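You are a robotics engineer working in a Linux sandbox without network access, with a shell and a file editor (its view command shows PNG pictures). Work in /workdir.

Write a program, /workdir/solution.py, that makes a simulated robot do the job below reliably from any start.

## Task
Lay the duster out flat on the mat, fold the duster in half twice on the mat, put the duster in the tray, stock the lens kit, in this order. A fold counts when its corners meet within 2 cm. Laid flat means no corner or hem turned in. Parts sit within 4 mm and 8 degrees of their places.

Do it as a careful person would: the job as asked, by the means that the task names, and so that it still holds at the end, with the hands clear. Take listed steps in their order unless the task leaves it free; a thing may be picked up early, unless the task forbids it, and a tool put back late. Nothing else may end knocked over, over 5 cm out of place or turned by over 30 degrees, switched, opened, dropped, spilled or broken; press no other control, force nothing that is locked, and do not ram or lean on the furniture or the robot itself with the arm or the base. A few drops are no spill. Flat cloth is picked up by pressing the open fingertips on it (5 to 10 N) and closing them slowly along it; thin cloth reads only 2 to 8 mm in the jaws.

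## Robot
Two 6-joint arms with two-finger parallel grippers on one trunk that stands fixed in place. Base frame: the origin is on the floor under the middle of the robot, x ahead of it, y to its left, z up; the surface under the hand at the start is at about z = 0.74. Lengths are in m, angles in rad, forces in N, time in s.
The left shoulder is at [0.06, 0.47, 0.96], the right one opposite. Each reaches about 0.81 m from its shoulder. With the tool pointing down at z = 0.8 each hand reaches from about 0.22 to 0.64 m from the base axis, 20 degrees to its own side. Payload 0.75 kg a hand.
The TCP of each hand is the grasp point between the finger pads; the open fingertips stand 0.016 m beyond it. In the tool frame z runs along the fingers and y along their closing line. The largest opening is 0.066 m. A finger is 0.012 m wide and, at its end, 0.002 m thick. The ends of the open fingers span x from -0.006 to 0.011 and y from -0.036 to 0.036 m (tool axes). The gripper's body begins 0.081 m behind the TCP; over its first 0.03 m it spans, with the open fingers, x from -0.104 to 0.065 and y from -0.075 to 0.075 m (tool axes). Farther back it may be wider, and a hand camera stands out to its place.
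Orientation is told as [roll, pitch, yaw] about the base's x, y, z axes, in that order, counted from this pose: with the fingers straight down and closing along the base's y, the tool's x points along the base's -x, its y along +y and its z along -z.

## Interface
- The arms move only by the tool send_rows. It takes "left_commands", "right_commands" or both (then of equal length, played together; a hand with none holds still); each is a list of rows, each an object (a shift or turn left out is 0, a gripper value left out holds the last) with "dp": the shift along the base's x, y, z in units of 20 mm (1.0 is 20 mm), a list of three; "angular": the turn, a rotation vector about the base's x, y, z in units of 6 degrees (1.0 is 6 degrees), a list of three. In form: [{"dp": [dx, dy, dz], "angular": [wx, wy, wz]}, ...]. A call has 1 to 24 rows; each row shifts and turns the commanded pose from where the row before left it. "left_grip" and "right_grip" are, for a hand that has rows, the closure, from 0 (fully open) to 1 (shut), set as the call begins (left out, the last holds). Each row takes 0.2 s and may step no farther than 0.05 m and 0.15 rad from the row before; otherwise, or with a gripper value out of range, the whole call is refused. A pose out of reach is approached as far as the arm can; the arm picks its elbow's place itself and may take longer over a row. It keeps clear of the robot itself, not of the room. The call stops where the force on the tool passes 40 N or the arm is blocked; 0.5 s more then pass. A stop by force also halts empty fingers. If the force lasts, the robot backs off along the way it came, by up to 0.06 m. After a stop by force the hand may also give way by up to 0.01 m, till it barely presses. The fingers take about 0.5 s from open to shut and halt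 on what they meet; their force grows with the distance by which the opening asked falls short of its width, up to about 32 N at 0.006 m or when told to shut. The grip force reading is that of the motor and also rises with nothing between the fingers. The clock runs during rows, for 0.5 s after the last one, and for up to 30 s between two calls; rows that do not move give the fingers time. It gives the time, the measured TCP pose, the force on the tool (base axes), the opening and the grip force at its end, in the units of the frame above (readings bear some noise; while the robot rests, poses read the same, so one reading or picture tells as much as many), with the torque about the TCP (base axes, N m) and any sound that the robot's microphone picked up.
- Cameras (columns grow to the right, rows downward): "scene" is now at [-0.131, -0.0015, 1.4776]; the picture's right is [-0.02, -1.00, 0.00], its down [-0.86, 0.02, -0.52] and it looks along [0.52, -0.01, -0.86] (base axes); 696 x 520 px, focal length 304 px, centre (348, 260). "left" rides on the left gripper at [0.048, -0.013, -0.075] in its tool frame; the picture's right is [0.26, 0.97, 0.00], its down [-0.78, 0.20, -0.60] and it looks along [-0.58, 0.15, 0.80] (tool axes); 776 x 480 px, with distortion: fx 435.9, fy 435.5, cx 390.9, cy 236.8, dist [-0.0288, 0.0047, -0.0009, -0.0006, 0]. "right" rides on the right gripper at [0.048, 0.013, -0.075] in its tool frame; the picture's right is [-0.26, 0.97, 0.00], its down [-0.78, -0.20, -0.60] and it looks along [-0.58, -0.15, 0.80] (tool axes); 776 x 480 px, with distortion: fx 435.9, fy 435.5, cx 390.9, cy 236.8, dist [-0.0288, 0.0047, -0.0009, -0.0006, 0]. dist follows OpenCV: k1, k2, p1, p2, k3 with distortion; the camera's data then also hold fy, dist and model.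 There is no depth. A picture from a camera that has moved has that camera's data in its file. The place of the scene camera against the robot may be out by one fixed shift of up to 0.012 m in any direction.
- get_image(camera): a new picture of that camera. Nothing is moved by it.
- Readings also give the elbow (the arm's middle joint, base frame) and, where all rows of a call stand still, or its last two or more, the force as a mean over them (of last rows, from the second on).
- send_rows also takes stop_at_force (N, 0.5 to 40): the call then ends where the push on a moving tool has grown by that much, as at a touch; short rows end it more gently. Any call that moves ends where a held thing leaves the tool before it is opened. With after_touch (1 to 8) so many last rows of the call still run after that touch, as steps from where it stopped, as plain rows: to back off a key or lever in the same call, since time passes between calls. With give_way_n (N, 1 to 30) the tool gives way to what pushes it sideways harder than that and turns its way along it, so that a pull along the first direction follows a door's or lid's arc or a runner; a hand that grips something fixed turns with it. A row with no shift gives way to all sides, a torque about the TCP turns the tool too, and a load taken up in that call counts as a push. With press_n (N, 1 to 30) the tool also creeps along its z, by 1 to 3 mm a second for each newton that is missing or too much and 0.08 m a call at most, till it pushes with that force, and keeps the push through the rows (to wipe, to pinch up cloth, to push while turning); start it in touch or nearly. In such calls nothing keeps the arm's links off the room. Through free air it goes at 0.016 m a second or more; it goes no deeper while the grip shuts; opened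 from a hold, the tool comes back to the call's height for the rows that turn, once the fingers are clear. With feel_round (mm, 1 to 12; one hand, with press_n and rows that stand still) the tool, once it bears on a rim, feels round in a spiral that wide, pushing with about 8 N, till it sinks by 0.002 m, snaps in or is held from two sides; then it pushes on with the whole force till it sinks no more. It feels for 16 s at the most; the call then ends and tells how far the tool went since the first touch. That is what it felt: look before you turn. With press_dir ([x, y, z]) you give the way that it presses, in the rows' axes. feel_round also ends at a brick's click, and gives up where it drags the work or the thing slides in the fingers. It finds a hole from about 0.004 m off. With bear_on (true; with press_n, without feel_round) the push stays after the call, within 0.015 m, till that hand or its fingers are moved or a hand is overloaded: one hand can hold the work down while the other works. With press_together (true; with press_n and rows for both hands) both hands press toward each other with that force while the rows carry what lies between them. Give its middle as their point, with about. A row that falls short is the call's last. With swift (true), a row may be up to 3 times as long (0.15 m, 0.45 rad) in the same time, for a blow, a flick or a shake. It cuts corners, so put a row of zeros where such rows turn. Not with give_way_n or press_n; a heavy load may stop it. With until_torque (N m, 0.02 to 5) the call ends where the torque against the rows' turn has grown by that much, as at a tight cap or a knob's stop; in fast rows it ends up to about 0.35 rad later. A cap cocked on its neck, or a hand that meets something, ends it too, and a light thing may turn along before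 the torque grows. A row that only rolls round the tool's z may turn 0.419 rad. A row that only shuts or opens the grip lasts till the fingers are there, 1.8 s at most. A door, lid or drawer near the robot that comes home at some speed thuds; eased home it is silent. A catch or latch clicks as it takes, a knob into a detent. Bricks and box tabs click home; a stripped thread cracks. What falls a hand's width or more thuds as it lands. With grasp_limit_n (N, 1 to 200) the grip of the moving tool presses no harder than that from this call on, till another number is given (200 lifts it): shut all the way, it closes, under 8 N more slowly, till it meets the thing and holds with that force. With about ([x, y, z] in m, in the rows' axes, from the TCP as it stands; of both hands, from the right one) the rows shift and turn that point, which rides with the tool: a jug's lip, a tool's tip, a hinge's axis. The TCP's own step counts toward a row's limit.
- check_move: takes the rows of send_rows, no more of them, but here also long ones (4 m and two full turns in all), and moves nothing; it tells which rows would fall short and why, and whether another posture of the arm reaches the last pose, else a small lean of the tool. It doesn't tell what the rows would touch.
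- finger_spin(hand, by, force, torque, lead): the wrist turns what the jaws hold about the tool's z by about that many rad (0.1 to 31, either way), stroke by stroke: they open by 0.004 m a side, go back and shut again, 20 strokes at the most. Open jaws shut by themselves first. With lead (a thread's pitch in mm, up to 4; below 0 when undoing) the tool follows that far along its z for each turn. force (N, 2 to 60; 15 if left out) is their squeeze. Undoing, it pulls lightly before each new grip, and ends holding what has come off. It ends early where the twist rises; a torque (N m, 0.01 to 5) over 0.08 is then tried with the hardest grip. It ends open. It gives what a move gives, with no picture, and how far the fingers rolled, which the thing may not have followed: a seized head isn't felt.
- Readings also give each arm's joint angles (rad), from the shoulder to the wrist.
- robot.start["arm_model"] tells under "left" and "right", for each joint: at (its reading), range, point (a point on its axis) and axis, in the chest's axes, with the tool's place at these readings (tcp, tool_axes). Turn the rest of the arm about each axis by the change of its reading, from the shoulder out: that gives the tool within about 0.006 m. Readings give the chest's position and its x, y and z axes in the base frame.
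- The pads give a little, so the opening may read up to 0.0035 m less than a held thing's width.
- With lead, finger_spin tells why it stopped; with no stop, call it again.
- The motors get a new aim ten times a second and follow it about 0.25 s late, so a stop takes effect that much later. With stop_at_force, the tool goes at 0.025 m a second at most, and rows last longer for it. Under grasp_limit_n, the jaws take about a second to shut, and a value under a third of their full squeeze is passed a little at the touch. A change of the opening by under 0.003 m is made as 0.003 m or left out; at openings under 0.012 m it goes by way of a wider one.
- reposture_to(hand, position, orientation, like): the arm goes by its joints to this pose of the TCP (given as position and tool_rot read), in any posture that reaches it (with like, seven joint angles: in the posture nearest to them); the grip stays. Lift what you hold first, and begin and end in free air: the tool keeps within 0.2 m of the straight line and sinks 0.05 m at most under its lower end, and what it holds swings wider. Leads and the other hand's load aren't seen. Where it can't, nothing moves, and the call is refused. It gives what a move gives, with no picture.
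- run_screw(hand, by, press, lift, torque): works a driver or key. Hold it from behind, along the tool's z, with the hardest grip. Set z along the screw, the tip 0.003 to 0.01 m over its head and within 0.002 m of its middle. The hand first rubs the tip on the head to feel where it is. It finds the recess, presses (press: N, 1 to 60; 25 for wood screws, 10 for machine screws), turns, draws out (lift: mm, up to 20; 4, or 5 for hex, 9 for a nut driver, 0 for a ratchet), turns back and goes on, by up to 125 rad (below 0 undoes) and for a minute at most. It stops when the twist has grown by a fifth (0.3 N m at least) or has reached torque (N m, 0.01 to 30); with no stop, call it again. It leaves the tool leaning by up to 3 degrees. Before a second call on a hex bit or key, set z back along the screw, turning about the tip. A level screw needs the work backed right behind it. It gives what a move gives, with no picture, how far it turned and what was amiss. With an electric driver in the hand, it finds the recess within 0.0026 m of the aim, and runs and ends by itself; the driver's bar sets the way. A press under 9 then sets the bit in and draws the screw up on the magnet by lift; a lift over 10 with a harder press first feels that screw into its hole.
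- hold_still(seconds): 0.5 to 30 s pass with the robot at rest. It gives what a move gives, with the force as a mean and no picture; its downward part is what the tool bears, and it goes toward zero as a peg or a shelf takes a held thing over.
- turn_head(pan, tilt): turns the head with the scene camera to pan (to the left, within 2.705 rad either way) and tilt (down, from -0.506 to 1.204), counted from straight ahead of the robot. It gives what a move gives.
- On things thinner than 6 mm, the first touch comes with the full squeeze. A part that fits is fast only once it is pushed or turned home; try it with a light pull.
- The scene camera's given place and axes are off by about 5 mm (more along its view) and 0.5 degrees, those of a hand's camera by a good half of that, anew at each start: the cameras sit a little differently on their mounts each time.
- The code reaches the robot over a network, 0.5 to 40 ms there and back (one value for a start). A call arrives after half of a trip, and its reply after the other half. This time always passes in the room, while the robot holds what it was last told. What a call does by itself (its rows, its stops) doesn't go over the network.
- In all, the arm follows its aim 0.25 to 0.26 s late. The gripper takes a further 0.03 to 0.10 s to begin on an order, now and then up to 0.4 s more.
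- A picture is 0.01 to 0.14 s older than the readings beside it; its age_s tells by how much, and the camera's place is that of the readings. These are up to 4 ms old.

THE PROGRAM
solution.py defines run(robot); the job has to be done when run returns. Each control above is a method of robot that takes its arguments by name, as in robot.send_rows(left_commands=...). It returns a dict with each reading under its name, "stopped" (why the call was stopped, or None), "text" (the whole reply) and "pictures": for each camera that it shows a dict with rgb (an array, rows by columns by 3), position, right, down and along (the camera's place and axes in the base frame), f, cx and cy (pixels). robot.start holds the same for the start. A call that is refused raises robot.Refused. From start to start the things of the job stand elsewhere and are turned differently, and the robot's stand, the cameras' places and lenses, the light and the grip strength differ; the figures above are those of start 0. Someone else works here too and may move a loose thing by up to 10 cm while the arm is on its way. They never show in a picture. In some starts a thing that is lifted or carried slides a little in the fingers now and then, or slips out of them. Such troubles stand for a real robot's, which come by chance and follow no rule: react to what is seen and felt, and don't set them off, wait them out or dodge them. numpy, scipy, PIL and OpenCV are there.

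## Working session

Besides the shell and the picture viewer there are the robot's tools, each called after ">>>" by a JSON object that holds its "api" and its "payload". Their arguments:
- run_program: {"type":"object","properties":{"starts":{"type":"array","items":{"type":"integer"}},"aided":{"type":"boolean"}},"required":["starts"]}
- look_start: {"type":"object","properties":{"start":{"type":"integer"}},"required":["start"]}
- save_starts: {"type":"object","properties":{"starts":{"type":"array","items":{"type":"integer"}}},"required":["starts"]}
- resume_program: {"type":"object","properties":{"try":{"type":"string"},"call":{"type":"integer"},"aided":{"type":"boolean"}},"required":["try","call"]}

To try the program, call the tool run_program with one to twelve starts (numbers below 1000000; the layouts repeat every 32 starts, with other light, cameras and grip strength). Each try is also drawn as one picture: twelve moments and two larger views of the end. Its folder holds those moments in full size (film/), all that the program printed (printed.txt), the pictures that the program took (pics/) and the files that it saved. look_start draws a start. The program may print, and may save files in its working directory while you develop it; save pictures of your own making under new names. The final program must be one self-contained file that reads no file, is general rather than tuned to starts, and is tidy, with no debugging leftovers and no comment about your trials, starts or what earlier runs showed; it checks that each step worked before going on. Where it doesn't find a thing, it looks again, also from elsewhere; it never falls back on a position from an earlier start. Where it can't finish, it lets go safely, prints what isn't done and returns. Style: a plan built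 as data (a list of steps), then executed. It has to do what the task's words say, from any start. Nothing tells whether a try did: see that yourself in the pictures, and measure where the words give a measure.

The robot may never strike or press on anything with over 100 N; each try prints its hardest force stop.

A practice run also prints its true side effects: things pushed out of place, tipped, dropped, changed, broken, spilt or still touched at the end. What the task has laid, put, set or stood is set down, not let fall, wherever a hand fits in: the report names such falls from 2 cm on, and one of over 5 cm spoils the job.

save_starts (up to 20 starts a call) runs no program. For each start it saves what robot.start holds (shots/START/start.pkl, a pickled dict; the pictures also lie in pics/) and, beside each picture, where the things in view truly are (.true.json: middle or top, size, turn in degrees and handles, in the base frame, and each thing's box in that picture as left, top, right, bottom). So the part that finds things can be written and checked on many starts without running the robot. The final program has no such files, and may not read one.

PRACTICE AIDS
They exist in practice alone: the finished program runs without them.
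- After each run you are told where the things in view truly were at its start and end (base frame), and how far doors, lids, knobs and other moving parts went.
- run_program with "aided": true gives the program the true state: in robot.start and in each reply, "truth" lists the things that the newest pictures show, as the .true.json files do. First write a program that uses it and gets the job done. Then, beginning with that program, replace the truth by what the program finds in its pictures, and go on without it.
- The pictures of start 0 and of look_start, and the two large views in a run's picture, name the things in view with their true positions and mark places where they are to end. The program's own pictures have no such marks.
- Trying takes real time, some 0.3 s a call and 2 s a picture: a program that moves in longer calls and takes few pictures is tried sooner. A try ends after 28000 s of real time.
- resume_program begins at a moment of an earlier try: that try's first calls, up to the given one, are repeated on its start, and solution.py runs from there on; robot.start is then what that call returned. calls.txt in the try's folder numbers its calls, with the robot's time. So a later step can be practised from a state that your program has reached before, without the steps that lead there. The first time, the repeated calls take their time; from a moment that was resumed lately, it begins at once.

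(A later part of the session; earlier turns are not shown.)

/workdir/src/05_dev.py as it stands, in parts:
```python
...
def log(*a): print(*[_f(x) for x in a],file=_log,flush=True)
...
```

```bash
cd /workdir && cat src/60_fold.py src/85_tray.py
```

```text
# ---------------------------------------------------------------- folding

FOLD_OPENING, WIDE_OPENING = 0.046, 0.056


def look_closely(rig, points, wrists):
    """A picture from each hand of its point on the table."""
    rig.rise(points, 0.83)
    rig.move({hand: viewpoint(point, TABLE + 0.02, *wrists[hand]) for hand, point in points.items()},
             grip=dict.fromkeys(points, FULL_OPENING))
    rig.stay(points)
    return {hand: rig.look(hand) for hand in points}


def corner_in(view, point, outward):
    """The cloth's outermost place near a point."""
    chart = view.from_above(point - 0.02 * unit(outward), 0.04, 0.0005, TABLE + 0.002)
    places = chart.places(pixels_of(largest(opened(duster_mask(chart.rgb), 3))))
    if len(places) < 200:
        raise Failed("the duster is not where it was")
    corner = places[np.argsort(places @ outward)[-6:]].mean(0)
    save("p", chart.rgb, chart.pixels(np.array([point, corner])), f"{off_corner(corner)}"); log("CORNER", point, corner, ((corner - own()[off_corner(corner)[0], :2]) * 1000).round(1))  #D
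    return corner


def stagger(view, corner, outward):
    """How far apart the layers' corners are round the outermost: those in the outline, and those where seams meet."""
    chart = view.from_above(corner - 0.02 * unit(outward), 0.045, 0.0005, TABLE + 0.003)
    cloth = largest(opened(duster_mask(chart.rgb), 3))
    seams = np.clip(gaussian_laplace(np.log(chart.rgb[..., :2].mean(2) + 12), 1.8), 0, 0.006)
    seams = cv2.dilate(seams, np.ones((3, 3))) * grown(cloth, 9)

    def seam_runs(way):
        line = cv2.line(np.zeros((81, 81)), (40, 40), (40 - 36 * towards(way)[::-1]).round().astype(int).tolist(), 1)
        return cv2.filter2D(seams, -1, line / line.sum()) > 0.0048

    meeting = grown(cloth, 3)
    for side in (135, -135):
        meeting &= np.any([seam_runs(heading(outward) + side + off) for off in range(-25, 26, 5)], axis=0)
    inner = chart.places(cv2.connectedComponentsWithStats(grown(meeting, 3).astype(np.uint8))[3][1:])
    places = chart.places(pixels_of(cloth))
    outer = places[np.argmax(places @ towards(heading(outward) + np.array([-24, 24])), axis=0)]
    corners = np.vstack([outer, inner[norm(inner - corner, axis=1) < 0.035]])
    save("q", chart.rgb, chart.pixels(corners), f"{norm(corners[:, None] - corners, axis=2).max() * 1000:.0f} {gaps() and gaps()[0]}"); dump("stag", (view.rgb, view.position, view.axes, view.lens, view.distortion, corner, outward, own()))  #D
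    return norm(corners[:, None] - corners, axis=2).max()


def loose_corners(rig, hand, point, outward, wrist):
    """The outermost of the loose corners near a point, and their stagger, from a close look."""
    view = look_closely(rig, {hand: point - 0.014 * unit(outward)}, {hand: wrist})[hand]
    corner = corner_in(view, point, outward)
    return corner, stagger(view, corner, outward)


def side_middles(rig, sheet, wrists):
    """The middles of the sheet's left and right side, each from its hand's close looks at the ends."""
    ends = {hand: [] for hand in HANDS}
    for picks in ({"left": 0, "right": 2}, {"left": 3, "right": 1}):
        views = look_closely(rig, {hand: sheet.corners[i] for hand, i in picks.items()}, wrists)
        for hand, i in picks.items():
            outward = sum(unit(sheet.corners[i] - sheet.corners[(i + step) % 4]) for step in (-1, 1))
            ends[hand].append(corner_in(views[hand], sheet.corners[i], outward))
    return {hand: np.mean(ends[hand], axis=0) for hand in HANDS}


def border_in(view, point, outward, z=TABLE + 0.001):
    """Where the cloth ends, on a line through a point near its border."""
    line = point + np.arange(-0.035, 0.035, 0.0003)[:, None] * outward
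    cloth = sample(duster_mask(view.rgb), view.project(np.c_[line, np.full(len(line), z)]))
    ends = [i for i in np.flatnonzero(cloth[:-20]) if not cloth[i + 1:i + 21].any() and cloth[max(0, i - 20):i + 1].mean() > 0.5]
    if not ends:
        raise Failed("the duster's edge is not where it was")
    return min(line[ends], key=lambda end: norm(end - point))


def heading_across(sheet):
    return heading(np.sum(sheet.corners * [[1], [-1], [-1], [1]], axis=0))


def side_spots(rig, sheet, wrists):
    """The places on the sheet's left and right border that lie halfway along them."""
    middles = side_middles(rig, sheet, wrists)
    views = look_closely(rig, middles, wrists)
    return {hand: border_in(views[hand], middles[hand], SIDE_OF[hand] * towards(heading_across(sheet))) for hand in HANDS}


def require_hold(rig, hands=HANDS):
    if not all(holding(rig, hand) for hand in hands):
        raise Failed("the duster slipped")


def wrist_at_right(point, along):
    """How the right hand reaches a border that runs square to along: its yaw and tilt, and the added depth."""
    for spare in (0.01, 0.005, 0.0, -0.005, -0.01):
        reach = wrist_for("right", point + spare * towards(bearing("right", point)), along, 25, 11, margin=0.0)
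        if reach:
            log("WRIST", point, along, reach, spare)  #D
            return reach[1:], 0.4 * FOLD_OPENING * abs(np.sin(np.radians(reach[1] - along)))
    raise Failed("the duster is out of reach")


def crest_poses(right, along, width, z, wrists, lean=(0, 0)):
    """Poses with the fingertips on a level line that starts at the right hand; wrists are (turn, tilt) against it."""
    return {hand: leant(tips_at(right + width * towards(along) * (hand == "left"), z, along + wrists[hand][0],
                                wrists[hand][1], along), np.array(lean)) for hand in HANDS}


def follow(rig, stations, **options):
    rig.move({hand: [station[hand] for station in stations] for hand in HANDS}, **options)
    require_hold(rig)


def trail_doubled(rig, width, end, wrists):
    """Lift the held crest till the cloth hangs free, turn it to run ahead, and trail it down to the right."""
    run = 0.175
    right, begun = rig.tips("right")[:2], heading(rig.tips("left") - rig.tips("right"))
    stations = [crest_poses(right + share * (end + [0, run] - right), (1 - share) * begun, width, 0.92, wrists)
                for share in np.linspace(0, 1, 7)]
    follow(rig, stations, step=0.025)
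    rig.settle(stations[-1], 0.003)
    rig.look("scene"); log("R hung", own(), span(rig), width, [rig.pose(h)[3:].round() for h in HANDS])  #D
    course = [(1, 0.145, 0), (0.78, 0.118, 0.25), (0.52, 0.075, 0.6), (0.3, 0.035, 0.9), (0.14, 0.012, 1), (0, 0.01, 1)]
    stations = [crest_poses(end + [0, share * run], 0, width, TABLE + height, wrists, (0, 20 * lean))
                for share, height, lean in course]
    follow(rig, stations[:-1], step=0.015)
    for _ in range(2):
        follow(rig, stations[-1:], step=0.01)
    rig.look("scene"); log("R down", _calls[0], own(), span(rig), rig.tips("left"), rig.tips("right"), [rig.pose(h)[3:].round() for h in HANDS])  #D


def fold_once(rig, mat):
    """Lift the duster by its middle and lay it down doubled. The right hand keeps the near end of the crease."""
    sheet = sheet_seen(rig, mat, "before")
    log("R flat", own())  #D
    rig.layered = True
    along = heading_across(sheet)
    right, deeper = wrist_at_right(sheet.corners[1:3].mean(0) + 0.015 * towards(along), along)
    wrists, inward = {"left": (along, 10), "right": right}, {"left": -towards(along), "right": towards(along)}
    borders = side_spots(rig, sheet, wrists)
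    slack = np.clip(SIDE - norm(borders["left"] - borders["right"]) - 0.004, 0, 0.012)
    log("SLACK", slack, norm(borders["left"] - borders["right"]), borders)  #D
    borders["right"] += (deeper - 0.004) * inward["right"]
    waiting = HANDS
    for depth, opening in [(0.011, FOLD_OPENING), (0.012, FOLD_OPENING + 0.004), (0.015, WIDE_OPENING)]:
        touch_down(rig, {hand: borders[hand] + depth * inward[hand] for hand in waiting}, wrists, opening,
                   dict.fromkeys(HANDS, (0.003, 0.0014)))
        waiting = shut_on(rig, waiting)
        if not waiting:
            break
    require_hold(rig)
    end = np.array([max(0.285, mat[0] - MAT_HALF[0] - 0.005) + 0.008 + deeper, max(0.09, mat[1] - MAT_HALF[1] + 0.03)])
    trail_doubled(rig, span(rig) + 0.002 + slack, end, {"left": (0, 10), "right": (right[0] - along, 5)})
    rig.stay(LEFT, grip={"left": 0.02})
    rig.shift({"left": np.array([0, -0.02, 0.012])}, step=0.01)
    rig.shift({"left": np.array([0, -0.01, 0.03])}, step=0.01, grip={"left": FULL_OPENING})


def end_corners(rig, end):
    """The loose corners at the doubled duster's far (1) or near (-1) end."""
    guess = rig.tips("right")[:2] + [0.149 + end * SIDE / 2, 0.14]
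    return loose_corners(rig, "left", guess, np.array([end, 1.0]), (-90, 10))


def lies_doubled(rig, mat):
    """Whether the loose corners meet at both ends, and lie where those of one exact half would."""
    if not holding(rig, "right"):
        return False
    (far, far_stagger), (near, near_stagger) = (end_corners(rig, end) for end in (1, -1))
    widths = np.array([far[1], near[1]]) - rig.tips("right")[1]
    log("R doubled", _calls[0], own(), gaps(), far, near, rig.tips("right"), "seen", np.round([far_stagger * 1000, near_stagger * 1000, (norm(far - near) - SIDE) * 1000, *widths * 1000]).astype(int).tolist())  #D
    return max(far_stagger, near_stagger) < 0.022 and abs(norm(far - near) - SIDE) < 0.016 and np.all(np.abs(widths - 0.135) < 0.02)


def between_tips(point, yaw, tilt, lean, back=0.0):
    """The pose with the middle of the fingertips that far short of a point."""
    wrist = np.r_[yaw, tilt * towards(lean)]
    return np.r_[point - (FINGERTIP + back) * tool_axes(*wrist)[:, 2], wrist]


def take_loose_corners(rig, corner):
    """Stand the near edge up by the crease, and take both layers by their faces, close to their corners."""
    foot, length = at(corner, TABLE + 0.002), corner[1] - rig.tips("right")[1]
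    slope, ahead, wrist = np.radians(42), towards(-48), (-68, 43, -78)
    edge, into = np.r_[np.cos(slope) * ahead, np.sin(slope)], np.r_[np.sin(slope) * ahead, -np.cos(slope)]
    for pull, along, bite in [(0.011, 0.052, 0.022), (0.016, 0.062, 0.025), (0.021, 0.07, 0.028)]:
        top = between_tips(foot + (length + pull) * edge + 0.009 * into, -30, 45, 88)
        rig.move({"right": [(top + rig.pose("right")) / 2 + [-0.012, -0.012, 0.006, 0, 0, 0], top]}, step=0.012)
        rig.settle({"right": top}, 0.003)
        require_hold(rig, RIGHT)
        spot = foot + along * edge + bite * into + 0.002 * np.cross(edge, into)
        rig.move({"left": between_tips(spot, *wrist, 0.06)}, exact=True, grip={"left": 0.06})
        for back in (0.035, 0.0):
            rig.settle({"left": between_tips(spot, *wrist, back)}, 0.002, exact=True)
        cp(rig, "left", "at", np.linspace(foot, foot + length * edge, 12)); log("R at", _calls[0], rig.tips("left"), spot, rig.tips("right"), own())  #D
        for squeeze in (30, 200):
            rig.stay(LEFT, grip={"left": 0}, grasp_limit_n=squeeze)
        cp(rig, "left", f"shut {rig.width('left')}"); log("R shut", _calls[0], rig.width("left"), rig.width("right"), own(), span(rig))  #D
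        if 0.0013 < rig.width("left") < 0.0045:
            return
        rig.stay(LEFT, grip={"left": 0.06})
        rig.move({"left": between_tips(spot, *wrist, 0.06)}, exact=True)
    raise Failed("the duster's corners were not caught")


def edge_poses(right, along, width, height, wrists):
    """Poses that hold an edge level from the right hand's place on; wrists are those for an edge that runs along y."""
    places = {"left": right + width * towards(along), "right": np.array(right)}
    return {hand: between_tips(at(places[hand], TABLE + height), yaw + along - 90, tilt, lean + along - 90)
            for hand, (yaw, tilt, lean) in zip(HANDS, wrists)}


def pat(rig, spot):
    """Press the layers together lightly with the left hand."""
    above, over, near = (tips_at(spot, TABLE + height, -135, 10, -45) for height in (0.08, 0.03, 0.02))
    rig.move({"left": [above, over]}, grip={"left": 0.02})
    rig.settle({"left": near}, 0.003)
    rig.stay(LEFT, rows=10, **{**PRESS, "press_n": 3})
    rig.shift({"left": 0.06 * UP})


def fold_twice(rig, mat):
    """Take the near end of the doubled duster, draw the far end into reach, and lay the one on the other."""
    corner, y = end_corners(rig, -1)[0], rig.tips("right")[1]
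    length = corner[1] - y
    take_loose_corners(rig, corner)
    width, far = span(rig) - 0.004, np.array([max(0.468, mat[0] - MAT_HALF[0] + 0.168), corner[1] + 0.005])

    def carry(course):
        follow(rig, [edge_poses([far[0] - short, y], 90, width, height, (left, (right_yaw, 52, 80)))
                     for short, height, left, right_yaw in course], step=0.02, exact=True)
        rig.stay(HANDS)

    carry([(far[0] - 0.33, 0.11, (-85, 10, -80), -35), (0.228, 0.14, (-85, 10, -80), -35),
           (0.17, 0.138, (-80, 8, -90), -65), (0.13, 0.131, (-72, 8, -90), -80)])
    view = rig.look("left")
    for _ in range(2):
        far = corner_in(view, far, np.array([1.0, 1.0]))
    cp(rig, "left", "far", [at(far, TABLE)]); log("R far", _calls[0], own(), [rig.tips(h) for h in HANDS], far)  #D
    if stagger(view, far, np.array([1.0, 1.0])) > 0.026:
        raise Failed("the duster's layers have parted")
    y = far[1] - length
    carry([(0.09, 0.113, (-85, 8, -110), -95), (0.055, 0.078, (-90, 12, -140), -108)])
    end = border_in(rig.look("right"), np.array([far[0], y + 0.035]), towards(0), TABLE + 0.003)
    cp(rig, "right", "end", [at(end, TABLE)]); log("R over", _calls[0], own(), [rig.tips(h) for h in HANDS], end)  #D
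    ahead, aside = towards(heading(far - end) - 90), unit(far - end)
    right = far - length * aside - 0.020 * ahead
    along = heading(width * aside - 0.017 * ahead)
    for back, height in [(0.018, 0.04), (0.008, 0.025), (0, 0.02), (0, 0.019)]:
        follow(rig, [edge_poses(right - back * ahead, along, width, height, [(-90, 32, -170), (-122, 50, 68)])],
               step=0.01, exact=True)
    for h in HANDS: cp(rig, h, f"{h} down")  #D
    log("R down", _calls[0], own(), [rig.tips(h) for h in HANDS], right, [rig.width(h) for h in HANDS])  #D
    rig.stay(HANDS, grip=dict.fromkeys(HANDS, 0.02))
    rig.shift({"left": np.array([0.025, 0, 0.02]), "right": np.array([0.005, 0, 0.03])}, step=0.008)
    rig.shift(dict.fromkeys(HANDS, 0.05 * UP))
    log("R end", _calls[0], own(), gaps())  #D
    pat(rig, sheet_seen(rig, mat).corners[0] - 0.022)


def lies_quartered(rig, mat):
    """Whether the duster lies as a square of half its side, with its four corners together."""
    sheet = sheet_seen(rig, mat, "quartered?")
    log("R shape", sheet.sides, sheet.gaps, sheet.waviness)  #D
    if not is_square(sheet, mat, SIDE / 2, 0.026, 0.02):
        return False
    apart = loose_corners(rig, "left", sheet.corners[0], sheet.corners[0] - sheet.corners[2], (-125, 25))[1]
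    log("R quartered", apart, gaps(), own())  #D
    return apart < 0.0195


# ---------------------------------------------------------------- putting the duster in the tray

BAY, BAY_HALF = np.array([-0.140, 0.0]), 0.103
INTO_BAY = [(-0.08, 0.04, 0.805, 95), (-0.04, -0.008, 0.80, 120), (0.02, -0.036, 0.79, 135), (0.061, -0.053, 0.757, 135)]


def rack_seen(rig, mat):
    for again in (False, True):
        rack = take_stock(rig, mat, [], again)[0]
        if rack is not None:
            return rack
    raise Failed("the tray was not found")


def put_in_tray(rig, mat):
    """Draw the folded duster over the tray's rim by the corner where its creases meet, which binds all layers."""
    rack = rack_seen(rig, mat)
    sheet = sheet_seen(rig, mat, "twice")
    inward = unit(sheet.corners[0] - sheet.corners[2])
    reach = wrist_for("right", sheet.corners[2] + 0.025 * inward, heading(inward), 0)
    if reach is None:
        raise Failed("the duster is out of reach")
    wrists = {"right": reach[1:]}
    for depth in (0.014, 0.017, 0.021):
        corner = corner_in(look_closely(rig, {"right": sheet.corners[2]}, wrists)["right"], sheet.corners[2], -inward)
        touch_down(rig, {"right": corner + depth * inward}, wrists, 0.062, {"right": (0.003, 0.004)})
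        if not shut_on(rig, RIGHT):
            break
    require_hold(rig, RIGHT)
    log("R taken", rig.width("right"), gaps(), own())  #D
    start = rig.tips("right")[:2]
    poses = [tips_at(start - 0.007 * inward, 0.785, *reach[1:]), tips_at(start - [0.02, 0.05], 0.80, reach[1] + 20)]
    poses += [tips_at(placed(BAY + [[x, y]], rack)[0, 0], z, rack[3] + yaw) for x, y, z, yaw in INTO_BAY]
    rig.move({"right": poses}, step=0.015)
    rig.move({"right": poses[-1]})
    let_go(rig, RIGHT, 0.02)


def outline_in_bay(rig, mat):
    """The duster's outline if it lies within the tray's bay and has a quarter's size; else None."""
    rack = rack_seen(rig, mat)
    middle = placed(BAY[None], rack)[0, 0, :2]
    outline = duster_outline(rig, middle, "in tray?")
    offsets = (outline - middle) @ np.c_[towards(rack[3]), towards(rack[3] + 90)]
    log("R bay", np.abs(offsets).max(0), area_of(outline))  #D
    return outline if np.abs(offsets).max() < BAY_HALF + 0.02 and 0.018 < area_of(outline) < 0.034 else None


def lies_in_tray(rig, mat):
    """Whether the duster lies in the tray with its corners still together."""
    outline = outline_in_bay(rig, mat)
    if outline is None:
        return False
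    corners = Sheet.of(outline).corners
    apart = loose_corners(rig, "right", corners[3], corners[3] - corners[1], (-45, 0))[1]
    log("R intray", apart, gaps(), own())  #D
    return apart < 0.026
```

```bash
cd /workdir && cat > dev/f7.py <<'E'
import re,sys,glob,ast,numpy as np
def arr(l,k=0):
    m=re.findall(r'\[\[.*?\]\]',l); return np.array(ast.literal_eval(m[k]))
rows=[]
for run in sys.argv[1:]:
  for f in sorted(glob.glob(f'runs/{run}_start*/log.txt')):
    L=open(f).read().split('\n'); cur=None
    for l in L:
        if l.startswith('R flat'): cur={'flat':arr(l),'n':f[5:17]}
        elif cur is None: continue
        elif l.startswith('R hung'): cur['hung']=arr(l)
        elif l.startswith('R doubled'): cur['dbl']=arr(l); rows.append(cur)
        elif l.startswith('R far'): cur['far']=arr(l)
        elif l.startswith('R end'): cur['end']=arr(l)
        elif l.startswith('R quartered'): cur['q']=np.array(ast.literal_eval(re.findall(r'\[\[0\..*?\]\]',l)[-1]))
        elif l.startswith('SLACK'): cur['slack']=l.split()[1]
out=[]
for c in rows:
    h=c['hung']; d=c['dbl']; fl=c['flat']
    near=np.argsort(d[:,0])[:2]; far=np.argsort(d[:,0])[2:]
    if d[far,0].min()-d[near,0].max()<0.2: continue
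    # upper = larger y when hung (sum over both)
    def pair(p): return p[np.argsort(h[p,1])]
    # use adjacency: lower near & lower far are adjacent corners
    best=None
    for n in (near,near[::-1]):
        for fa in (far,far[::-1]):
            if (n[0]-fa[0])%2==1:
                sc=h[n[1],1]+h[fa[1],1]-h[n[0],1]-h[fa[0],1]
                if best is None or sc>best[0]: best=(sc,n,fa)
    _,n,fa=best
    sn=(d[n[1]]-d[n[0]])[:2]*1000; sf=(d[fa[1]]-d[fa[0]])[:2]*1000
    s=f"{c['n']} upper was x={fl[[n[1],fa[1]],0].mean():.2f} near y={fl[n,1].mean():.2f} near {sn.round()} far {sf.round()} sx {(sn[0]+sf[0])/2:5.1f} rot {(sn[1]-sf[1])/2:5.1f} sy {(sn[1]+sf[1])/2:5.1f}"
    e=c.get('q',c.get('end'))
    if e is not None:
        o=e[fa[0]]; s+=' | 2nd '+str(((e[fa[1]]-o)[:2]*1000).round())+' inner '+str(((e[n[1]]-o)[:2]*1000).round())+' top '+str(((e[n[0]]-o)[:2]*1000).round())+f" max {np.linalg.norm(e[:,None,:2]-e[:,:2],axis=2).max()*1000:.0f}"
    print(s); out.append([(sn[0]+sf[0])/2,(sn[1]-sf[1])/2,(sn[1]+sf[1])/2])
out=np.array(out); print(out.mean(0),out.std(0)); print(np.corrcoef(out.T))
E
ls runs | grep -E "^1(1[0-9]|2[0-9])" | cut -d_ -f1 | uniq -c | tr '\n' ' '; python3 dev/f7.py 116 117 118 119 120 121 122 123 124 125 126
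```

```text
      1 110       1 111       1 112       1 113       1 114       1 115       1 116       1 117       1 118       1 119       1 120       1 121       1 122       1 123       1 124      12 125      12 126 116_start3/l upper was x=0.28 near y=-0.07 near [ 6. -3.] far [-3. -1.] sx   1.5 rot  -1.0 sy  -2.0
125_start41/ upper was x=0.33 near y=-0.07 near [5. 6.] far [3. 0.] sx   4.0 rot   3.0 sy   3.0 | 2nd [-5.  4.] inner [1. 6.] top [-14.   9.] max 17
125_start52/ upper was x=0.27 near y=0.01 near [ 6. -5.] far [ 2. -5.] sx   4.0 rot  -0.0 sy  -5.0 | 2nd [-3. -2.] inner [2. 0.] top [-11.   8.] max 15
125_start54/ upper was x=0.27 near y=0.00 near [-1. -2.] far [-1.  2.] sx  -1.0 rot  -2.0 sy   0.0 | 2nd [-1.  3.] inner [2. 9.] top [4. 8.] max 9
125_start55/ upper was x=0.29 near y=-0.04 near [-1. -1.] far [-5.  0.] sx  -3.0 rot  -0.5 sy  -0.5 | 2nd [-11.   2.] inner [-9.  1.] top [-15.  -2.] max 15
125_start56/ upper was x=0.33 near y=-0.07 near [ -1. -11.] far [ 0. -2.] sx  -0.5 rot  -4.5 sy  -6.5
125_start57/ upper was x=0.29 near y=-0.07 near [12. 31.] far [11.  0.] sx  11.5 rot  15.5 sy  15.5 | 2nd [-1. 10.] inner [4. 1.] top [-133. -153.] max 210
125_start58/ upper was x=0.29 near y=0.00 near [-13.   3.] far [-11.   6.] sx -12.0 rot  -1.5 sy   4.5 | 2nd [-21.  15.] inner [13. -9.] top [-17.   1.] max 42
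125_start59/ upper was x=0.28 near y=-0.00 near [-1. -5.] far [-1.  2.] sx  -1.0 rot  -3.5 sy  -1.5 | 2nd [-19.  14.] inner [12. -2.] top [-1.  1.] max 35
125_start60/ upper was x=0.28 near y=0.02 near [-4. -5.] far [-5.  2.] sx  -4.5 rot  -3.5 sy  -1.5 | 2nd [-5.  3.] inner [22. -3.] top [10.  5.] max 28
125_start61/ upper was x=0.29 near y=-0.06 near [ 6. -1.] far [ 2. -4.] sx   4.0 rot   1.5 sy  -2.5
125_start63/ upper was x=0.33 near y=-0.07 near [ 3. -3.] far [ 2. -1.] sx   2.5 rot  -1.0 sy  -2.0 | 2nd [1. 0.] inner [-2.  4.] top [-3.  6.] max 7
126_start64/ upper was x=0.28 near y=-0.08 near [-1.  0.] far [-1. -2.] sx  -1.0 rot   1.0 sy  -1.0 | 2nd [1. 0.] inner [ 24. -27.] top [  2. -10.] max 36
126_start65/ upper was x=0.28 near y=0.00 near [8. 3.] far [12.  1.] sx  10.0 rot   1.0 sy   2.0 | 2nd [3. 1.] inner [4. 0.] top [-6.  4.] max 11
126_start66/ upper was x=0.33 near y=-0.07 near [10.  6.] far [ 2. -3.] sx   6.0 rot   4.5 sy   1.5 | 2nd [-2.  0.] inner [-8.  6.] top [-22.  10.] max 24
126_start68/ upper was x=0.28 near y=0.01 near [-4.  0.] far [-1. -3.] sx  -2.5 rot   1.5 sy  -1.5 | 2nd [2. 4.] inner [24.  1.] top [7. 5.] max 24
126_start69/ upper was x=0.29 near y=0.00 near [1. 2.] far [-3.  2.] sx  -1.0 rot   0.0 sy   2.0 | 2nd [-3.  4.] inner [10.  2.] top [-7.  6.] max 17
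126_start70/ upper was x=0.28 near y=0.00 near [-15. -13.] far [-11.   6.] sx -13.0 rot  -9.5 sy  -3.5
126_start71/ upper was x=0.29 near y=-0.07 near [-1.  2.] far [ 0. -5.] sx  -0.5 rot   3.5 sy  -1.5 | 2nd [-1. -3.] inner [ 16. -13.] top [-1. -5.] max 21
126_start71/ upper was x=0.28 near y=-0.07 near [3. 1.] far [-2. -2.] sx   0.5 rot   1.5 sy  -0.5 | 2nd [-5.  0.] inner [11. -2.] top [-6. -1.] max 17
126_start74/ upper was x=0.27 near y=0.00 near [4. 2.] far [3. 3.] sx   3.5 rot  -0.5 sy   2.5 | 2nd [-9.  6.] inner [19. -5.] top [-1.  1.] max 30
126_start76/ upper was x=0.29 near y=-0.03 near [16. -6.] far [ 9. -1.] sx  12.5 rot  -2.5 sy  -3.5 | 2nd [3. 2.] inner [4. 5.] top [-1. 10.] max 10
126_start77/ upper was x=0.27 near y=0.00 near [ 2. -7.] far [-4. -1.] sx  -1.0 rot  -3.0 sy  -4.0 | 2nd [-4.  1.] inner [15. -6.] top [ 6. -1.] max 20
126_start94/ upper was x=0.28 near y=0.09 near [-15.  -9.] far [-9. -3.] sx -12.0 rot  -3.0 sy  -6.0
[ 0.29166667 -0.125      -0.5       ] [6.42085902 4.36904356 4.32290412]
[[1.         0.58947174 0.35051524]
 [0.58947174 1.         0.77544698]
 [0.35051524 0.77544698 1.        ]]
```

```bash
cd /workdir && cat src/50_spread.py
```

```text
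# ---------------------------------------------------------------- spreading the duster

DIAGONAL = 0.355


def duster_outline(rig, mat, note=""):
    """The duster's outline on the table, as the scene camera sees it."""
    view = rig.look("scene")
    chart = view.from_above(mat, 0.33, 0.0015, TABLE + 0.002)
    mask = largest(opened(duster_mask(chart.rgb), 3))
    if mask.sum() < 500:
        raise Failed("the duster is not in sight")
    outline = outline_of(chart, mask)
    vp(view, chart, f"{note} A={area_of(outline):.4f}", [tip.point for tip in tips_of(outline)])  #D
    return outline


def area_of(outline):
    return cv2.contourArea(outline.astype(np.float32))


def hanging_cloth(rig, camera, top):
    """A view, and the pixels in it of the cloth that hangs below top."""
    view = rig.look(camera)
    mask = yellower_than_walls(view.rgb)
    if camera == "scene":
        mask &= ~(yellower_than_walls(rig.backdrop) & (cv2.absdiff(view.rgb, rig.backdrop).max(2) < 30))
        frame = view.project([top + [0, y, z] for y, z in [(-0.27, 0.02), (0.27, 0.02), (0.27, -0.52), (-0.27, -0.52)]])
        mask &= cv2.fillConvexPoly(np.zeros(mask.shape), frame.round().astype(np.int32), 1) > 0
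    return view, pixels_of(largest(opened(mask, 3)))


def upright(view, pixels, point, axis):
    """The places of pixels in the upright plane through a point that is square to the base's x (0) or y (1)."""
    rays = view.rays(pixels)
    return view.position + rays * (point[axis] - view.position[axis]) / rays[:, [axis]]


def hanging_shape(rig):
    """How far the duster hangs below the hands, and the area that it spans."""
    top = (rig.tips("left") + rig.tips("right")) / 2
    view, pixels = hanging_cloth(rig, "scene", top)
    if len(pixels) < 50:
        return SIDE, 0.0
    points = upright(view, pixels, top, 0)
    area = area_of(cv2.convexHull(points[:, 1:].astype(np.float32)))
    save("s", view.rgb[0:360, 170:530], [view.project(c) - [170, 0] for c in own()], f"D={top[2] - points[:, 2].min():.3f} A={area:.3f} {[off_corner(rig.tips(h)) for h in HANDS]}"); log("HANG", top, own() - top, span(rig), [(rig.width(h), rig.state[h + "_grip_force"]) for h in HANDS])  #D
    return np.clip(top[2] - points[:, 2].min(), 0.15, 0.33), area


def hands_holding(rig):
    return [hand for hand in HANDS if holding(rig, hand)]


def near_edge(mat):
    return mat[0] - MAT_HALF[0] - 0.025


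def in_the_open(mat, point):
    """Whether a place is clear of the tray and of the table's edge."""
    return point[1] > mat[1] - MAT_HALF[1] - 0.012 and point[0] > near_edge(mat) + 0.01


def take_the_middle(rig, outline, opening):
    """Pinch up the duster far from its outline; with a narrow opening, its top layer only."""
    middle = max(grid_round(outline.mean(0), [0.06, 0.06], [0.01, 0.01]),
                 key=lambda p: cv2.pointPolygonTest(outline.astype(np.float32), p.tolist(), True))
    middle += rig.random.uniform(-0.008, 0.008, 2)
    options = [(wrist, hand) for hand in HANDS if (wrist := wrist_for(hand, middle, bearing(hand, middle), 20))]
    if not options:
        raise Failed("the duster is out of reach")
    wrist, hand = min(options)
    close_on(rig, {hand: middle}, {hand: wrist[1:]}, opening)


def take_an_end(rig, mat, outline):
    """Pinch any end of the duster, or else its middle, with the hand that gets there best."""
    options = [(tip.angle + Hold.across(tip).wrist(hand)[0] + 120 * rig.random.random(), hand, tip)
               for tip in tips_of(outline, bluntest=160) for hand in HANDS
               if in_the_open(mat, tip.point - [0.015, 0.03]) and Hold.across(tip).wrist(hand)]
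    if options:
        _, hand, tip = min(options, key=lambda option: option[0])
        pinch(rig, {hand: Hold.across(tip)})
    else:
        take_the_middle(rig, outline, PINCH_OPENING)


def dangle(rig, mat, hand, roll):
    """Let the duster hang from one raised hand, leaving its jaws that far round from the top."""
    top = np.array([0.39, 0.08 if hand == "left" else np.clip(mat[1] - 0.2, -0.08, -0.04), 1.40])
    ahead, now = bearing(hand, top), rig.pose(hand)
    raised = tips_at(top, top[2], ahead - SIDE_OF[hand] * roll + 90 * (1 - rig.trail[hand]), 72, ahead)
    rig.move({hand: [np.r_[now[:2], max(now[2], 1.05), now[3:]], raised]})
    rig.stay([hand], rows=8)


def level_at(hand, point, back=0.0):
    """The pose with level fingers that point across the table, their tips that far short of a point."""
    yaw = -90 * SIDE_OF[hand]
    return np.r_[point - (back + FINGERTIP) * at(towards(yaw), 0), yaw, 90 * towards(yaw)]


def lowest_of(points):
    return points[points[:, 2] < points[:, 2].min() + 0.003].mean(0)


def lean_of(points, tip, above):
    """How far the middle of the hanging cloth lies beside its tip, that far above it."""
    band = points[(np.abs(points[:, 2] - tip[2] - above) < 0.003) & (norm(points - tip, axis=1) < above + 0.04)]
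    return np.clip((band.min(0) + band.max(0)) / 2 - tip, -0.012, 0.012) * [1, 1, 0] if len(band) else np.zeros(3)


def lowest_corner(rig, hand, top, above):
    """Where to take the cloth that hangs from top, that far above its lowest tip; None if it is not seen."""
    scene, frontal = hanging_cloth(rig, "scene", top)
    if len(frontal) < 100:
        return None
    tip, sights = lowest_of(upright(scene, frontal, top, 0)), []
    save("s", scene.rgb[0:360, 170:530], [scene.project(c) - [170, 0] for c in [tip, *own()[np.argsort(own()[:, 2])[:1]]]], f"D={top[2] - tip[2]:.3f} {[off_corner(top)]}")  #D
    for back, lower, aside in [(0.15, 0.05, 0.0), (0.09, 0.02, 0.03), (0.09, 0.02, -0.03)]:
        rig.move({hand: level_at(hand, at(tip + [aside, 0, 0], max(tip[2] - lower, 0.92)), back)}, grip={hand: FULL_OPENING})
        view, pixels = hanging_cloth(rig, hand, top)
        if len(pixels) < 200:
            save("a", view.rgb, text="none")  #D
            return None
        tip = lowest_of(upright(view, pixels, tip, 1))
        save("a", view.rgb, [view.project(tip), view.project(own()[own()[:, 2].argmin()])] if len(own()) else [], f"{hand[0]} {off_corner(tip)}")  #D
        sights.append((view.position, unit(tip - view.position)))
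        tip[1] = lowest_of(upright(scene, frontal, tip, 0))[1]
    (one, from_one), (two, from_two) = sights[1:]
    ranges, gap = np.linalg.lstsq(np.c_[from_one, -from_two], two - one, rcond=None)[:2]
    crossing = two + ranges[1] * from_two
    log("TIP", "scene", (own()[own()[:, 2].argmin()] - tip) * 1000, "hand", (own()[own()[:, 2].argmin()] - crossing) * 1000, np.sqrt(gap.sum()) * 1000, norm(frontal - scene.project(crossing), axis=1).min())  #D
    if gap.sum() < 0.005 ** 2 and norm(frontal - scene.project(crossing), axis=1).min() < 5 and norm(crossing - tip) < 0.07:
        tip = crossing
    sideways = upright(view, pixels, tip, 1)
    tip = lowest_of(sideways)
    return tip + above * UP + lean_of(sideways, tip, above) + lean_of(upright(scene, frontal, tip, 0), tip, above)


def take_lowest_corner(rig, mat, holder):
    """Dangle the duster and take its lowest tip, which is a corner, with the other hand. True if both hold it."""
    taker = HANDS[holder == "left"]
    rig.trail[taker] = 1
    for roll, above in [(90, 0.02), (125, 0.025), (70, 0.03), (150, 0.035)]:
        dangle(rig, mat, holder, roll)
        if not holding(rig, holder):
            break
        spot = lowest_corner(rig, taker, rig.tips(holder), above)
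        if spot is not None:
            rig.settle({taker: level_at(taker, spot, 0.05)}, 0.004)
            rig.move({taker: level_at(taker, spot, -0.014)}, step=0.015)
            rig.settle({taker: level_at(taker, spot, -0.014)}, 0.004)
            rig.stay([taker], grip={taker: 0}, grasp_limit_n=200)
            rig.stay([taker], rows=2)
            hp(rig, taker, "air"); log("AIR", taker, rig.width(taker), rig.state[taker + "_grip_force"], off_corner(rig.tips(taker)), (own()[off_corner(rig.tips(taker))[0]] - rig.tips(taker)) if len(own()) else None, span(rig))  #D
            if holding(rig, taker) and (rig.width(taker) > 0.001 or not holding(rig, holder)):
                return holding(rig, holder)
            rig.stay([taker], grip={taker: FULL_OPENING})
            rig.move({taker: level_at(taker, spot, 0.2)})
    return False


def hand_over(rig, mat, holder):
    """Pass the duster on by its lowest corner, unless the hands then hold it by a whole diagonal."""
    if not take_lowest_corner(rig, mat, holder):
        if hands_holding(rig) == [holder]:
            rig.park([HANDS[holder == "left"]])
            put_down(rig, mat, holder)
    elif span(rig) < DIAGONAL:
        hold_abreast(rig, mat, 0.9 * span(rig))
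        rig.stay([holder], grip={holder: FULL_OPENING})
        rig.shift({holder: np.array([0, 0.06 * SIDE_OF[holder], 0.04])})


def put_down(rig, mat, hand):
    """Lower the duster from one hand onto the middle of the mat."""
    place = np.array([mat[0] - 0.08, min(mat[1], 0.12) if hand == "right" else mat[1]])
    yaw = bearing(hand, place)
    rig.move({hand: [tips_at(place + [0.04, 0], 1.2, yaw, 30), tips_at(place, TABLE + 0.04, yaw, 15)]})
    let_go(rig, [hand], FULL_OPENING)


def empty_hands(rig, mat):
    """Put down the duster if it is held."""
    hands = hands_holding(rig)
    if any(rig.tips(hand)[2] > 0.95 for hand in hands):
        for hand in hands[1:]:
            let_go(rig, [hand], FULL_OPENING)
            rig.park([hand])
        put_down(rig, mat, hands[0])
    elif hands:
        set_down(rig, hands)


def abreast(rig, y, width, x, z, tilt, lean=None):
    """Poses for the hands on a line across the table, the right one at y."""
    places = {"left": (x, y + width), "right": (x, y)}
    return {hand: tips_at(p, z, -87 * SIDE_OF[hand] * rig.trail[hand], tilt, bearing(hand, p) if lean is None else lean)
            for hand, p in places.items()}


def hold_abreast(rig, mat, width):
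    hung = abreast(rig, min(mat[1] - 0.14, 0.06), width, mat[0] - 0.04, 1.17, 35)
    lift = np.r_[max(0, 0.88 - min(rig.pose(hand)[2] for hand in HANDS)) * UP, 0, 0, 0]
    rig.move({hand: [rig.pose(hand) + lift, hung[hand]] for hand in HANDS})
    rig.move(hung)


def right_reach(y, distance):
    """How far ahead a place at y is when it has that distance from the right shoulder."""
    return SHOULDER["right"][0] + np.sqrt(distance ** 2 - (y - SHOULDER["right"][1]) ** 2)


def lay(rig, y, width, depth, touch, ending):
    """Let the hanging cloth touch down at x = touch, and trail it towards the robot through the last stations.

    Where the right hand falls far short of that, the cloth is swung out. True if both hands still hold it.
    """
    reached, hung = min(touch, right_reach(y, 0.755)), TABLE + depth
    log("LAY", width, depth, y, reached, touch)  #D
    if touch - reached > 0.08:
        parts = [([(reached - 0.14, hung + 0.04, 68)], 0.025),
                 ([(reached, hung + 0.025, 68), (reached, hung - 0.022, 68)], 0.048), (ending, 0.025)]
    else:
        parts = [([(reached, hung + 0.04, 35)], 0.025), ([(reached - 0.06, hung - 0.03, 35), *ending], 0.025)]
    for stations, step in parts:
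        poses = [abreast(rig, y, width, *station) for station in stations]
        rig.move({hand: [pose[hand] for pose in poses] for hand in HANDS}, step=step)
        if len(hands_holding(rig)) < 2:
            return False
        if step > 0.03: sv2(rig, "swung"); log("SWUNG", own())  #D
    return True


def take_next_corner(rig, mat, width, depth):
    """Lay down the triangle that hangs from a diagonal, and take its apex with the left hand."""
    y = np.clip(max(mat[1] - 0.15, 0.03), mat[1] - 0.18, mat[1] + 0.25 - width)
    near, rest = near_edge(mat) + 0.025, max(0.02, depth - 0.24)
    if not lay(rig, y, width, depth, near + min(depth, 0.24) + 0.08,
               [(near + 0.03, TABLE + rest + 0.03, 25), (near, TABLE + rest, 25)]):
        return
    set_down(rig, ["left"])
    rig.park(["left"])
    held, options = rig.tips("right")[:2], []
    for tip in tips_of(duster_outline(rig, mat, "laid")):
        hem = tip.point - held
        if hem[0] > 0.08 and norm(hem) > 0.22 and Hold.across(tip).wrist("left"):
            options.append((max(0, abs(norm(hem) - SIDE + 0.015) - 0.015) * 1000
                            + 0.5 * abs(tip.angle - 90) + 0.5 * heading(hem), tip))
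    log("NEXT", [(cost, tip.point, norm(tip.point - held), tip.angle, off_corner(tip.point)) for cost, tip in options])  #D
    if options:
        pinch(rig, {"left": Hold.across(min(options, key=lambda option: option[0])[1])})
    else:
        set_down(rig, ["right"])


def right_hem(mat):
    """The y at which the spread duster's right hem is clear of the tray and yet in reach."""
    return np.clip(-0.03, mat[1] - 0.188, mat[1] - 0.165)


def lay_over_edge(rig, mat, width, depth):
    """Trail the hanging cloth out till its held hem is past the table's edge, where it unfurls when let go."""
    edge = near_edge(mat)
    if not lay(rig, right_hem(mat) + 0.037, width, depth, edge + 0.40,
               [(edge + 0.03, TABLE + 0.08, 10), (edge - 0.035, TABLE + 0.06, 20, 180), (edge - 0.035, TABLE + 0.016, 30, 180)]):
        return
    rig.look("scene"); log("OVER", own())  #D
    rig.stay(HANDS, grip=dict.fromkeys(HANDS, 0.03))
    rig.shift({hand: np.array([0.04, 0, 0.08]) for hand in HANDS})


def hem_holds(mat, outline):
    """Holds at both ends of the cleanest hem that the hands can reach, in pleats that run along it; or None."""
    tips = [tip for tip in tips_of(outline, bluntest=135) if in_the_open(mat, tip.point)]
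    options = []
    for left, right in permutations(tips, 2):
        hem = left.point - right.point
        outward = towards(heading(hem) - 90)
        outward *= np.sign((left.point - outline.mean(0)) @ outward)
        beyond = (outline - left.point) @ outward
        if 0.22 < norm(hem) < 0.335 and -20 < heading(hem) < 130 and beyond.max() < 0.04 and beyond.min() < -0.1:
            sag = norm(outline - (left.point + right.point) / 2, axis=1).min()
            cost = 1000 * abs(norm(hem) - SIDE) + 0.5 * (abs(left.angle - 90) + abs(right.angle - 90)) + 500 * (beyond.max() + sag)
            options.append((cost + 0.1 * abs(heading(hem) - 90), {
                hand: Hold(Tip(tip.point, unit(outward + SIDE_OF[hand] * unit(hem)), 90), heading(hem),
                           -0.005 * outward - 0.02 * SIDE_OF[hand] * unit(hem)) for hand, tip in zip(HANDS, (left, right))}))
    log("HEMS", [(cost, [off_corner(hold.tip.point) for hold in holds.values()], [bool(hold.wrist(hand)) for hand, hold in holds.items()]) for cost, holds in options])  #D
    return next((holds for cost, holds in sorted(options, key=lambda option: option[0])
                 if cost < 120 and all(hold.wrist(hand) for hand, hold in holds.items())), None)


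def far_corners(outline):
    """The left and the right end of a far hem that lies at its full length; or None."""
    options = []
    for left, right in permutations(tips_of(outline, bluntest=125), 2):
        hem = left.point - right.point
        ahead = towards(heading(hem) - 90)
        if abs(norm(hem) - SIDE) < 0.028 and ahead[0] > 0.7 and np.max((outline - left.point) @ ahead) < 0.02:
            options.append((abs(norm(hem) - SIDE), [left.point, right.point]))
    return np.array(min(options, key=lambda option: option[0])[1]) if options else None


def lies_square(mat, outline):
    """Whether the cloth has its full width all the way from its far hem to the table's edge."""
    corners = far_corners(outline)
    if corners is None:
        return False
    along = unit(corners[0] - corners[1])
    on_table = outline[outline[:, 0] > near_edge(mat) + 0.015]
    across, behind = ((on_table - corners[1]) @ np.c_[along, towards(heading(along) + 90)]).T
    lengths = np.array([behind[np.abs(across - side) < 0.015].max(initial=0.01) for side in (0, norm(corners[0] - corners[1]))])
    ends = corners[::-1] + lengths[:, None] * towards(heading(along) + 90)
    fill = area_of(on_table) / (lengths.mean() * SIDE)
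    log("SQUARE", norm(corners[0] - corners[1]), lengths, ends, fill)  #D
    return fill > 0.95 and all(end[0] < near_edge(mat) + 0.03 or length > SIDE - 0.012 for end, length in zip(ends, lengths))


def next_strokes(corners, lags):
    """The strokes that bring the far corners on by their lags, or the whole duster aside; empty if none helps."""
    along = unit(corners[0] - corners[1])
    back = towards(heading(along) + 90)
    starts = corners + 0.015 * (back - np.outer([1, -1], along))
    share = share_in_reach("right", starts[1], lags[1])
    if share * lags[:, 0].min() > 0.025:
        return {hand: (start, start + share * lag) for hand, start, lag in zip(HANDS, starts, lags)}
    options = []
    if lags[:, 0].max() > 0.018:
        last = np.argmax(lags[:, 0])
        outward = 1 - 2 * last
        options.append((starts[last], np.array([min(lags[last, 0], np.ptp(lags[:, 0]) + 0.025),
                                                outward * np.clip(outward * lags[last, 1], 0.002, 0.01)])))
    aside = lags[:, 1].mean() - SIDE / 2 * back[1]
    if abs(aside) > (0.007 if aside < 0 and corners[1, 1] > 0.06 else 0.015):
        options.append((starts[int(aside < 0)] + (SIDE / 2 - 0.015) * back, np.array([0, aside])))
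    for start, shift in options:
        share, hand = max((share_in_reach(hand, start, shift), hand) for hand in HANDS)
        if share * shift[0] > 0.012 or share * abs(shift[1]) > 0.005 and not shift[0]:
            return {hand: (start, start + share * shift)}
    return {}


def draw_onto_mat(rig, mat):
    """Pull the duster onto the mat by its far corners: by both as far as the right hand reaches, then by turns."""
    far = mat[0] - MAT_HALF[0] + SIDE + 0.008
    goals = np.array([[far, right_hem(mat) + SIDE], [far, right_hem(mat)]])
    for _ in range(12):
        rig.park()
        corners = far_corners(duster_outline(rig, mat, "draw"))
        log("DRAW", corners is not None and goals - corners)  #D
        strokes = corners is not None and next_strokes(corners, goals - corners)
        if not strokes:
            return
        log("STROKES", strokes)  #D
        rig.rise(strokes, 0.82)
        drag(rig, strokes)


@dataclass
class Sheet:
    """The four-sided figure that an outline follows; corners run far left, far right, near right, near left."""
    corners: np.ndarray
    gaps: np.ndarray
    waviness: float

    @classmethod
    def of(cls, outline):
        box = cv2.boxPoints(cv2.minAreaRect(outline.astype(np.float32))).astype(float)
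        box = box[np.argsort(-wrap(heading((box - box.mean(0)).T) + 90))]
        corners = np.roll(box, -np.argmax(box @ [1, 1]), 0)
        for tolerance in (0.015, 0.005):
            lines = []
            for start, end in zip(corners, np.roll(corners, -1, 0)):
                along = unit(end - start)
                s, d = ((outline - start) @ np.c_[along, along[::-1] * [-1, 1]]).T
                near = (np.abs(d) < tolerance) & (s > 0.012) & (s < norm(end - start) - 0.012)
                slope, offset = np.polyfit(s[near], d[near], 1) if near.sum() > 15 else (0, 0)
                normal = along[::-1] * [-1, 1] - slope * along
                lines.append(np.r_[normal, normal @ start + offset])
            lines = np.array(lines)
            corners = np.array([np.linalg.solve(lines[[i - 1, i], :2], lines[[i - 1, i], 2]) for i in range(4)])
        return cls(corners, np.array([norm(outline - corner, axis=1).min() for corner in corners]),
                   np.abs(outline @ lines[:, :2].T - lines[:, 2]).min(1).max())

    @property
    def sides(self):
        return norm(np.roll(self.corners, -1, 0) - self.corners, axis=1)


def sheet_seen(rig, mat, note=""):
    rig.park()
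    sheet = Sheet.of(duster_outline(rig, mat, note))
    log("SHEET", note, sheet.corners, sheet.sides, sheet.gaps, sheet.waviness, [off_corner(c) for c in sheet.corners])  #D
    return sheet


def is_square(sheet, mat, side, leeway, unevenness):
    """Whether the sheet is a plain square of that size on the mat."""
    return (np.all(np.abs(sheet.sides - side) < leeway) and max(sheet.gaps.max(), sheet.waviness) < unevenness
            and np.all(np.abs(sheet.corners - mat) < MAT_HALF + 0.021))


def lies_flat(rig, mat):
    return is_square(sheet_seen(rig, mat, "flat?"), mat, SIDE, 0.014, 0.016)


def work_in_the_air(rig, mat):
    """Open out the duster between both hands, and go on as its shape allows."""
    diagonal = span(rig) > DIAGONAL
    width = span(rig) + 0.008
    hold_abreast(rig, mat, width)
    if not diagonal:
        stretch(rig, 0.275)
        width = max(width, span(rig) + 0.008)
    depth, area = hanging_shape(rig)
    if len(hands_holding(rig)) < 2:
        return
    if diagonal:
        take_next_corner(rig, mat, width, depth)
    elif area > 0.066 and depth > 0.25:
        lay_over_edge(rig, mat, width, depth)
    else:
        let_go(rig, [HANDS[rig.random.integers(2)]], FULL_OPENING)


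def duster_found(rig, mat):
    """The outline of the duster on the table; if it is not there, it may cling to a shut hand."""
    for hand in HANDS:
        try:
            return duster_outline(rig, mat, "free")
        except Failed:
            put_down(rig, mat, hand)
            rig.park()
    return duster_outline(rig, mat)


def spread(rig, mat):
    """Pass the duster from corner to corner till it hangs open, trail it out, and draw it onto the mat."""
    retakes, passes, drawn = 0, 0, False
    if rig.layered:
        empty_hands(rig, mat)
    for _ in range(70):
        hands = hands_holding(rig)
        log("ROUND", rig.state["time"], _calls[0], hands, retakes)  #D
        idle = [hand for hand in HANDS if hand not in hands]
        if hands and idle and rig.width(idle[0]) < 0.01:
            rig.stay(idle, grip={idle[0]: FULL_OPENING})
        rig.park(idle)
        if len(hands) == 2:
            work_in_the_air(rig, mat)
            passes, drawn = 0, False
        elif hands and passes > 3:
            put_down(rig, mat, hands[0])
            rig.layered = True
        elif hands:
            hand_over(rig, mat, hands[0])
            retakes, passes = 0, passes + 1
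        else:
            outline, passes = duster_found(rig, mat), 0
            if rig.layered:
                take_the_middle(rig, outline, rig.random.uniform(0.03, 0.038))
                rig.layered = not hands_holding(rig) and rig.random.random() < 0.7
            elif not drawn and lies_square(mat, outline):
                draw_onto_mat(rig, mat)
                drawn = True
                if lies_flat(rig, mat):
                    return
            elif area_of(outline) > 0.03 and retakes < 3 and (holds := hem_holds(mat, outline)):
                pinch(rig, holds)
                retakes += 1
            else:
                take_an_end(rig, mat, outline)
    raise Failed("the duster would not lie flat")
```

```bash
cd /workdir && cat dev/g.py && python3 dev/g.py 126 64,65,66,68,69,74,76,77 "c:shut,c:far,c:left down,q:" 380 - 1
```

```text
import sys,glob,re
from PIL import Image, ImageDraw
# g.py run starts(comma) tags(comma) width [crop l,t,r,b]: one row per start, pictures chosen by their log text
run,starts,tags,w=sys.argv[1],sys.argv[2].split(','),sys.argv[3].split(','),int(sys.argv[4])
crop=[int(x) for x in sys.argv[5].split(',')] if len(sys.argv)>5 and sys.argv[5]!='-' else None
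per=int(sys.argv[6]) if len(sys.argv)>6 else 1
rows=[]
for s in starts:
    d=glob.glob(f'/workdir/runs/{run}_start{s}')[0]; row=[]
    for l in open(d+'/log.txt'):
        m=re.match(r'  pic (\w+) (.*) rt',l)
        if m and any(re.match(t,m.group(1)[0]+':'+m.group(2)) for t in tags):
            im=Image.open(f'{d}/{m.group(1)}.png').convert('RGB')
            if crop and im.size==(776,480): im=im.crop(crop)
            im=im.resize((w,int(im.size[1]*w/im.size[0])),Image.LANCZOS); ImageDraw.Draw(im).text((3,2),f'{s} {m.group(1)} {m.group(2)[:30]}',fill=(255,0,255)); row.append(im)
    if row: rows.append(row)
rows=[sum(rows[i:i+per],[]) for i in range(0,len(rows),per)]
hs=[max(i.size[1] for i in r) for r in rows]
W=Image.new('RGB',(w*max(map(len,rows)),sum(hs)))
for y,r in enumerate(rows):
    for x,im in enumerate(r): W.paste(im,(x*w,sum(hs[:y])))
W.save('/workdir/pics/a.png'); print(W.size)
(3420, 3040)
```

```bash
cd /workdir && python3 dev/g.py 126 64,65,66,68,69,74,76 "c:at,c:shut,c:far,c:left down" 480 - 1
```

```text
(1920, 2072)
```

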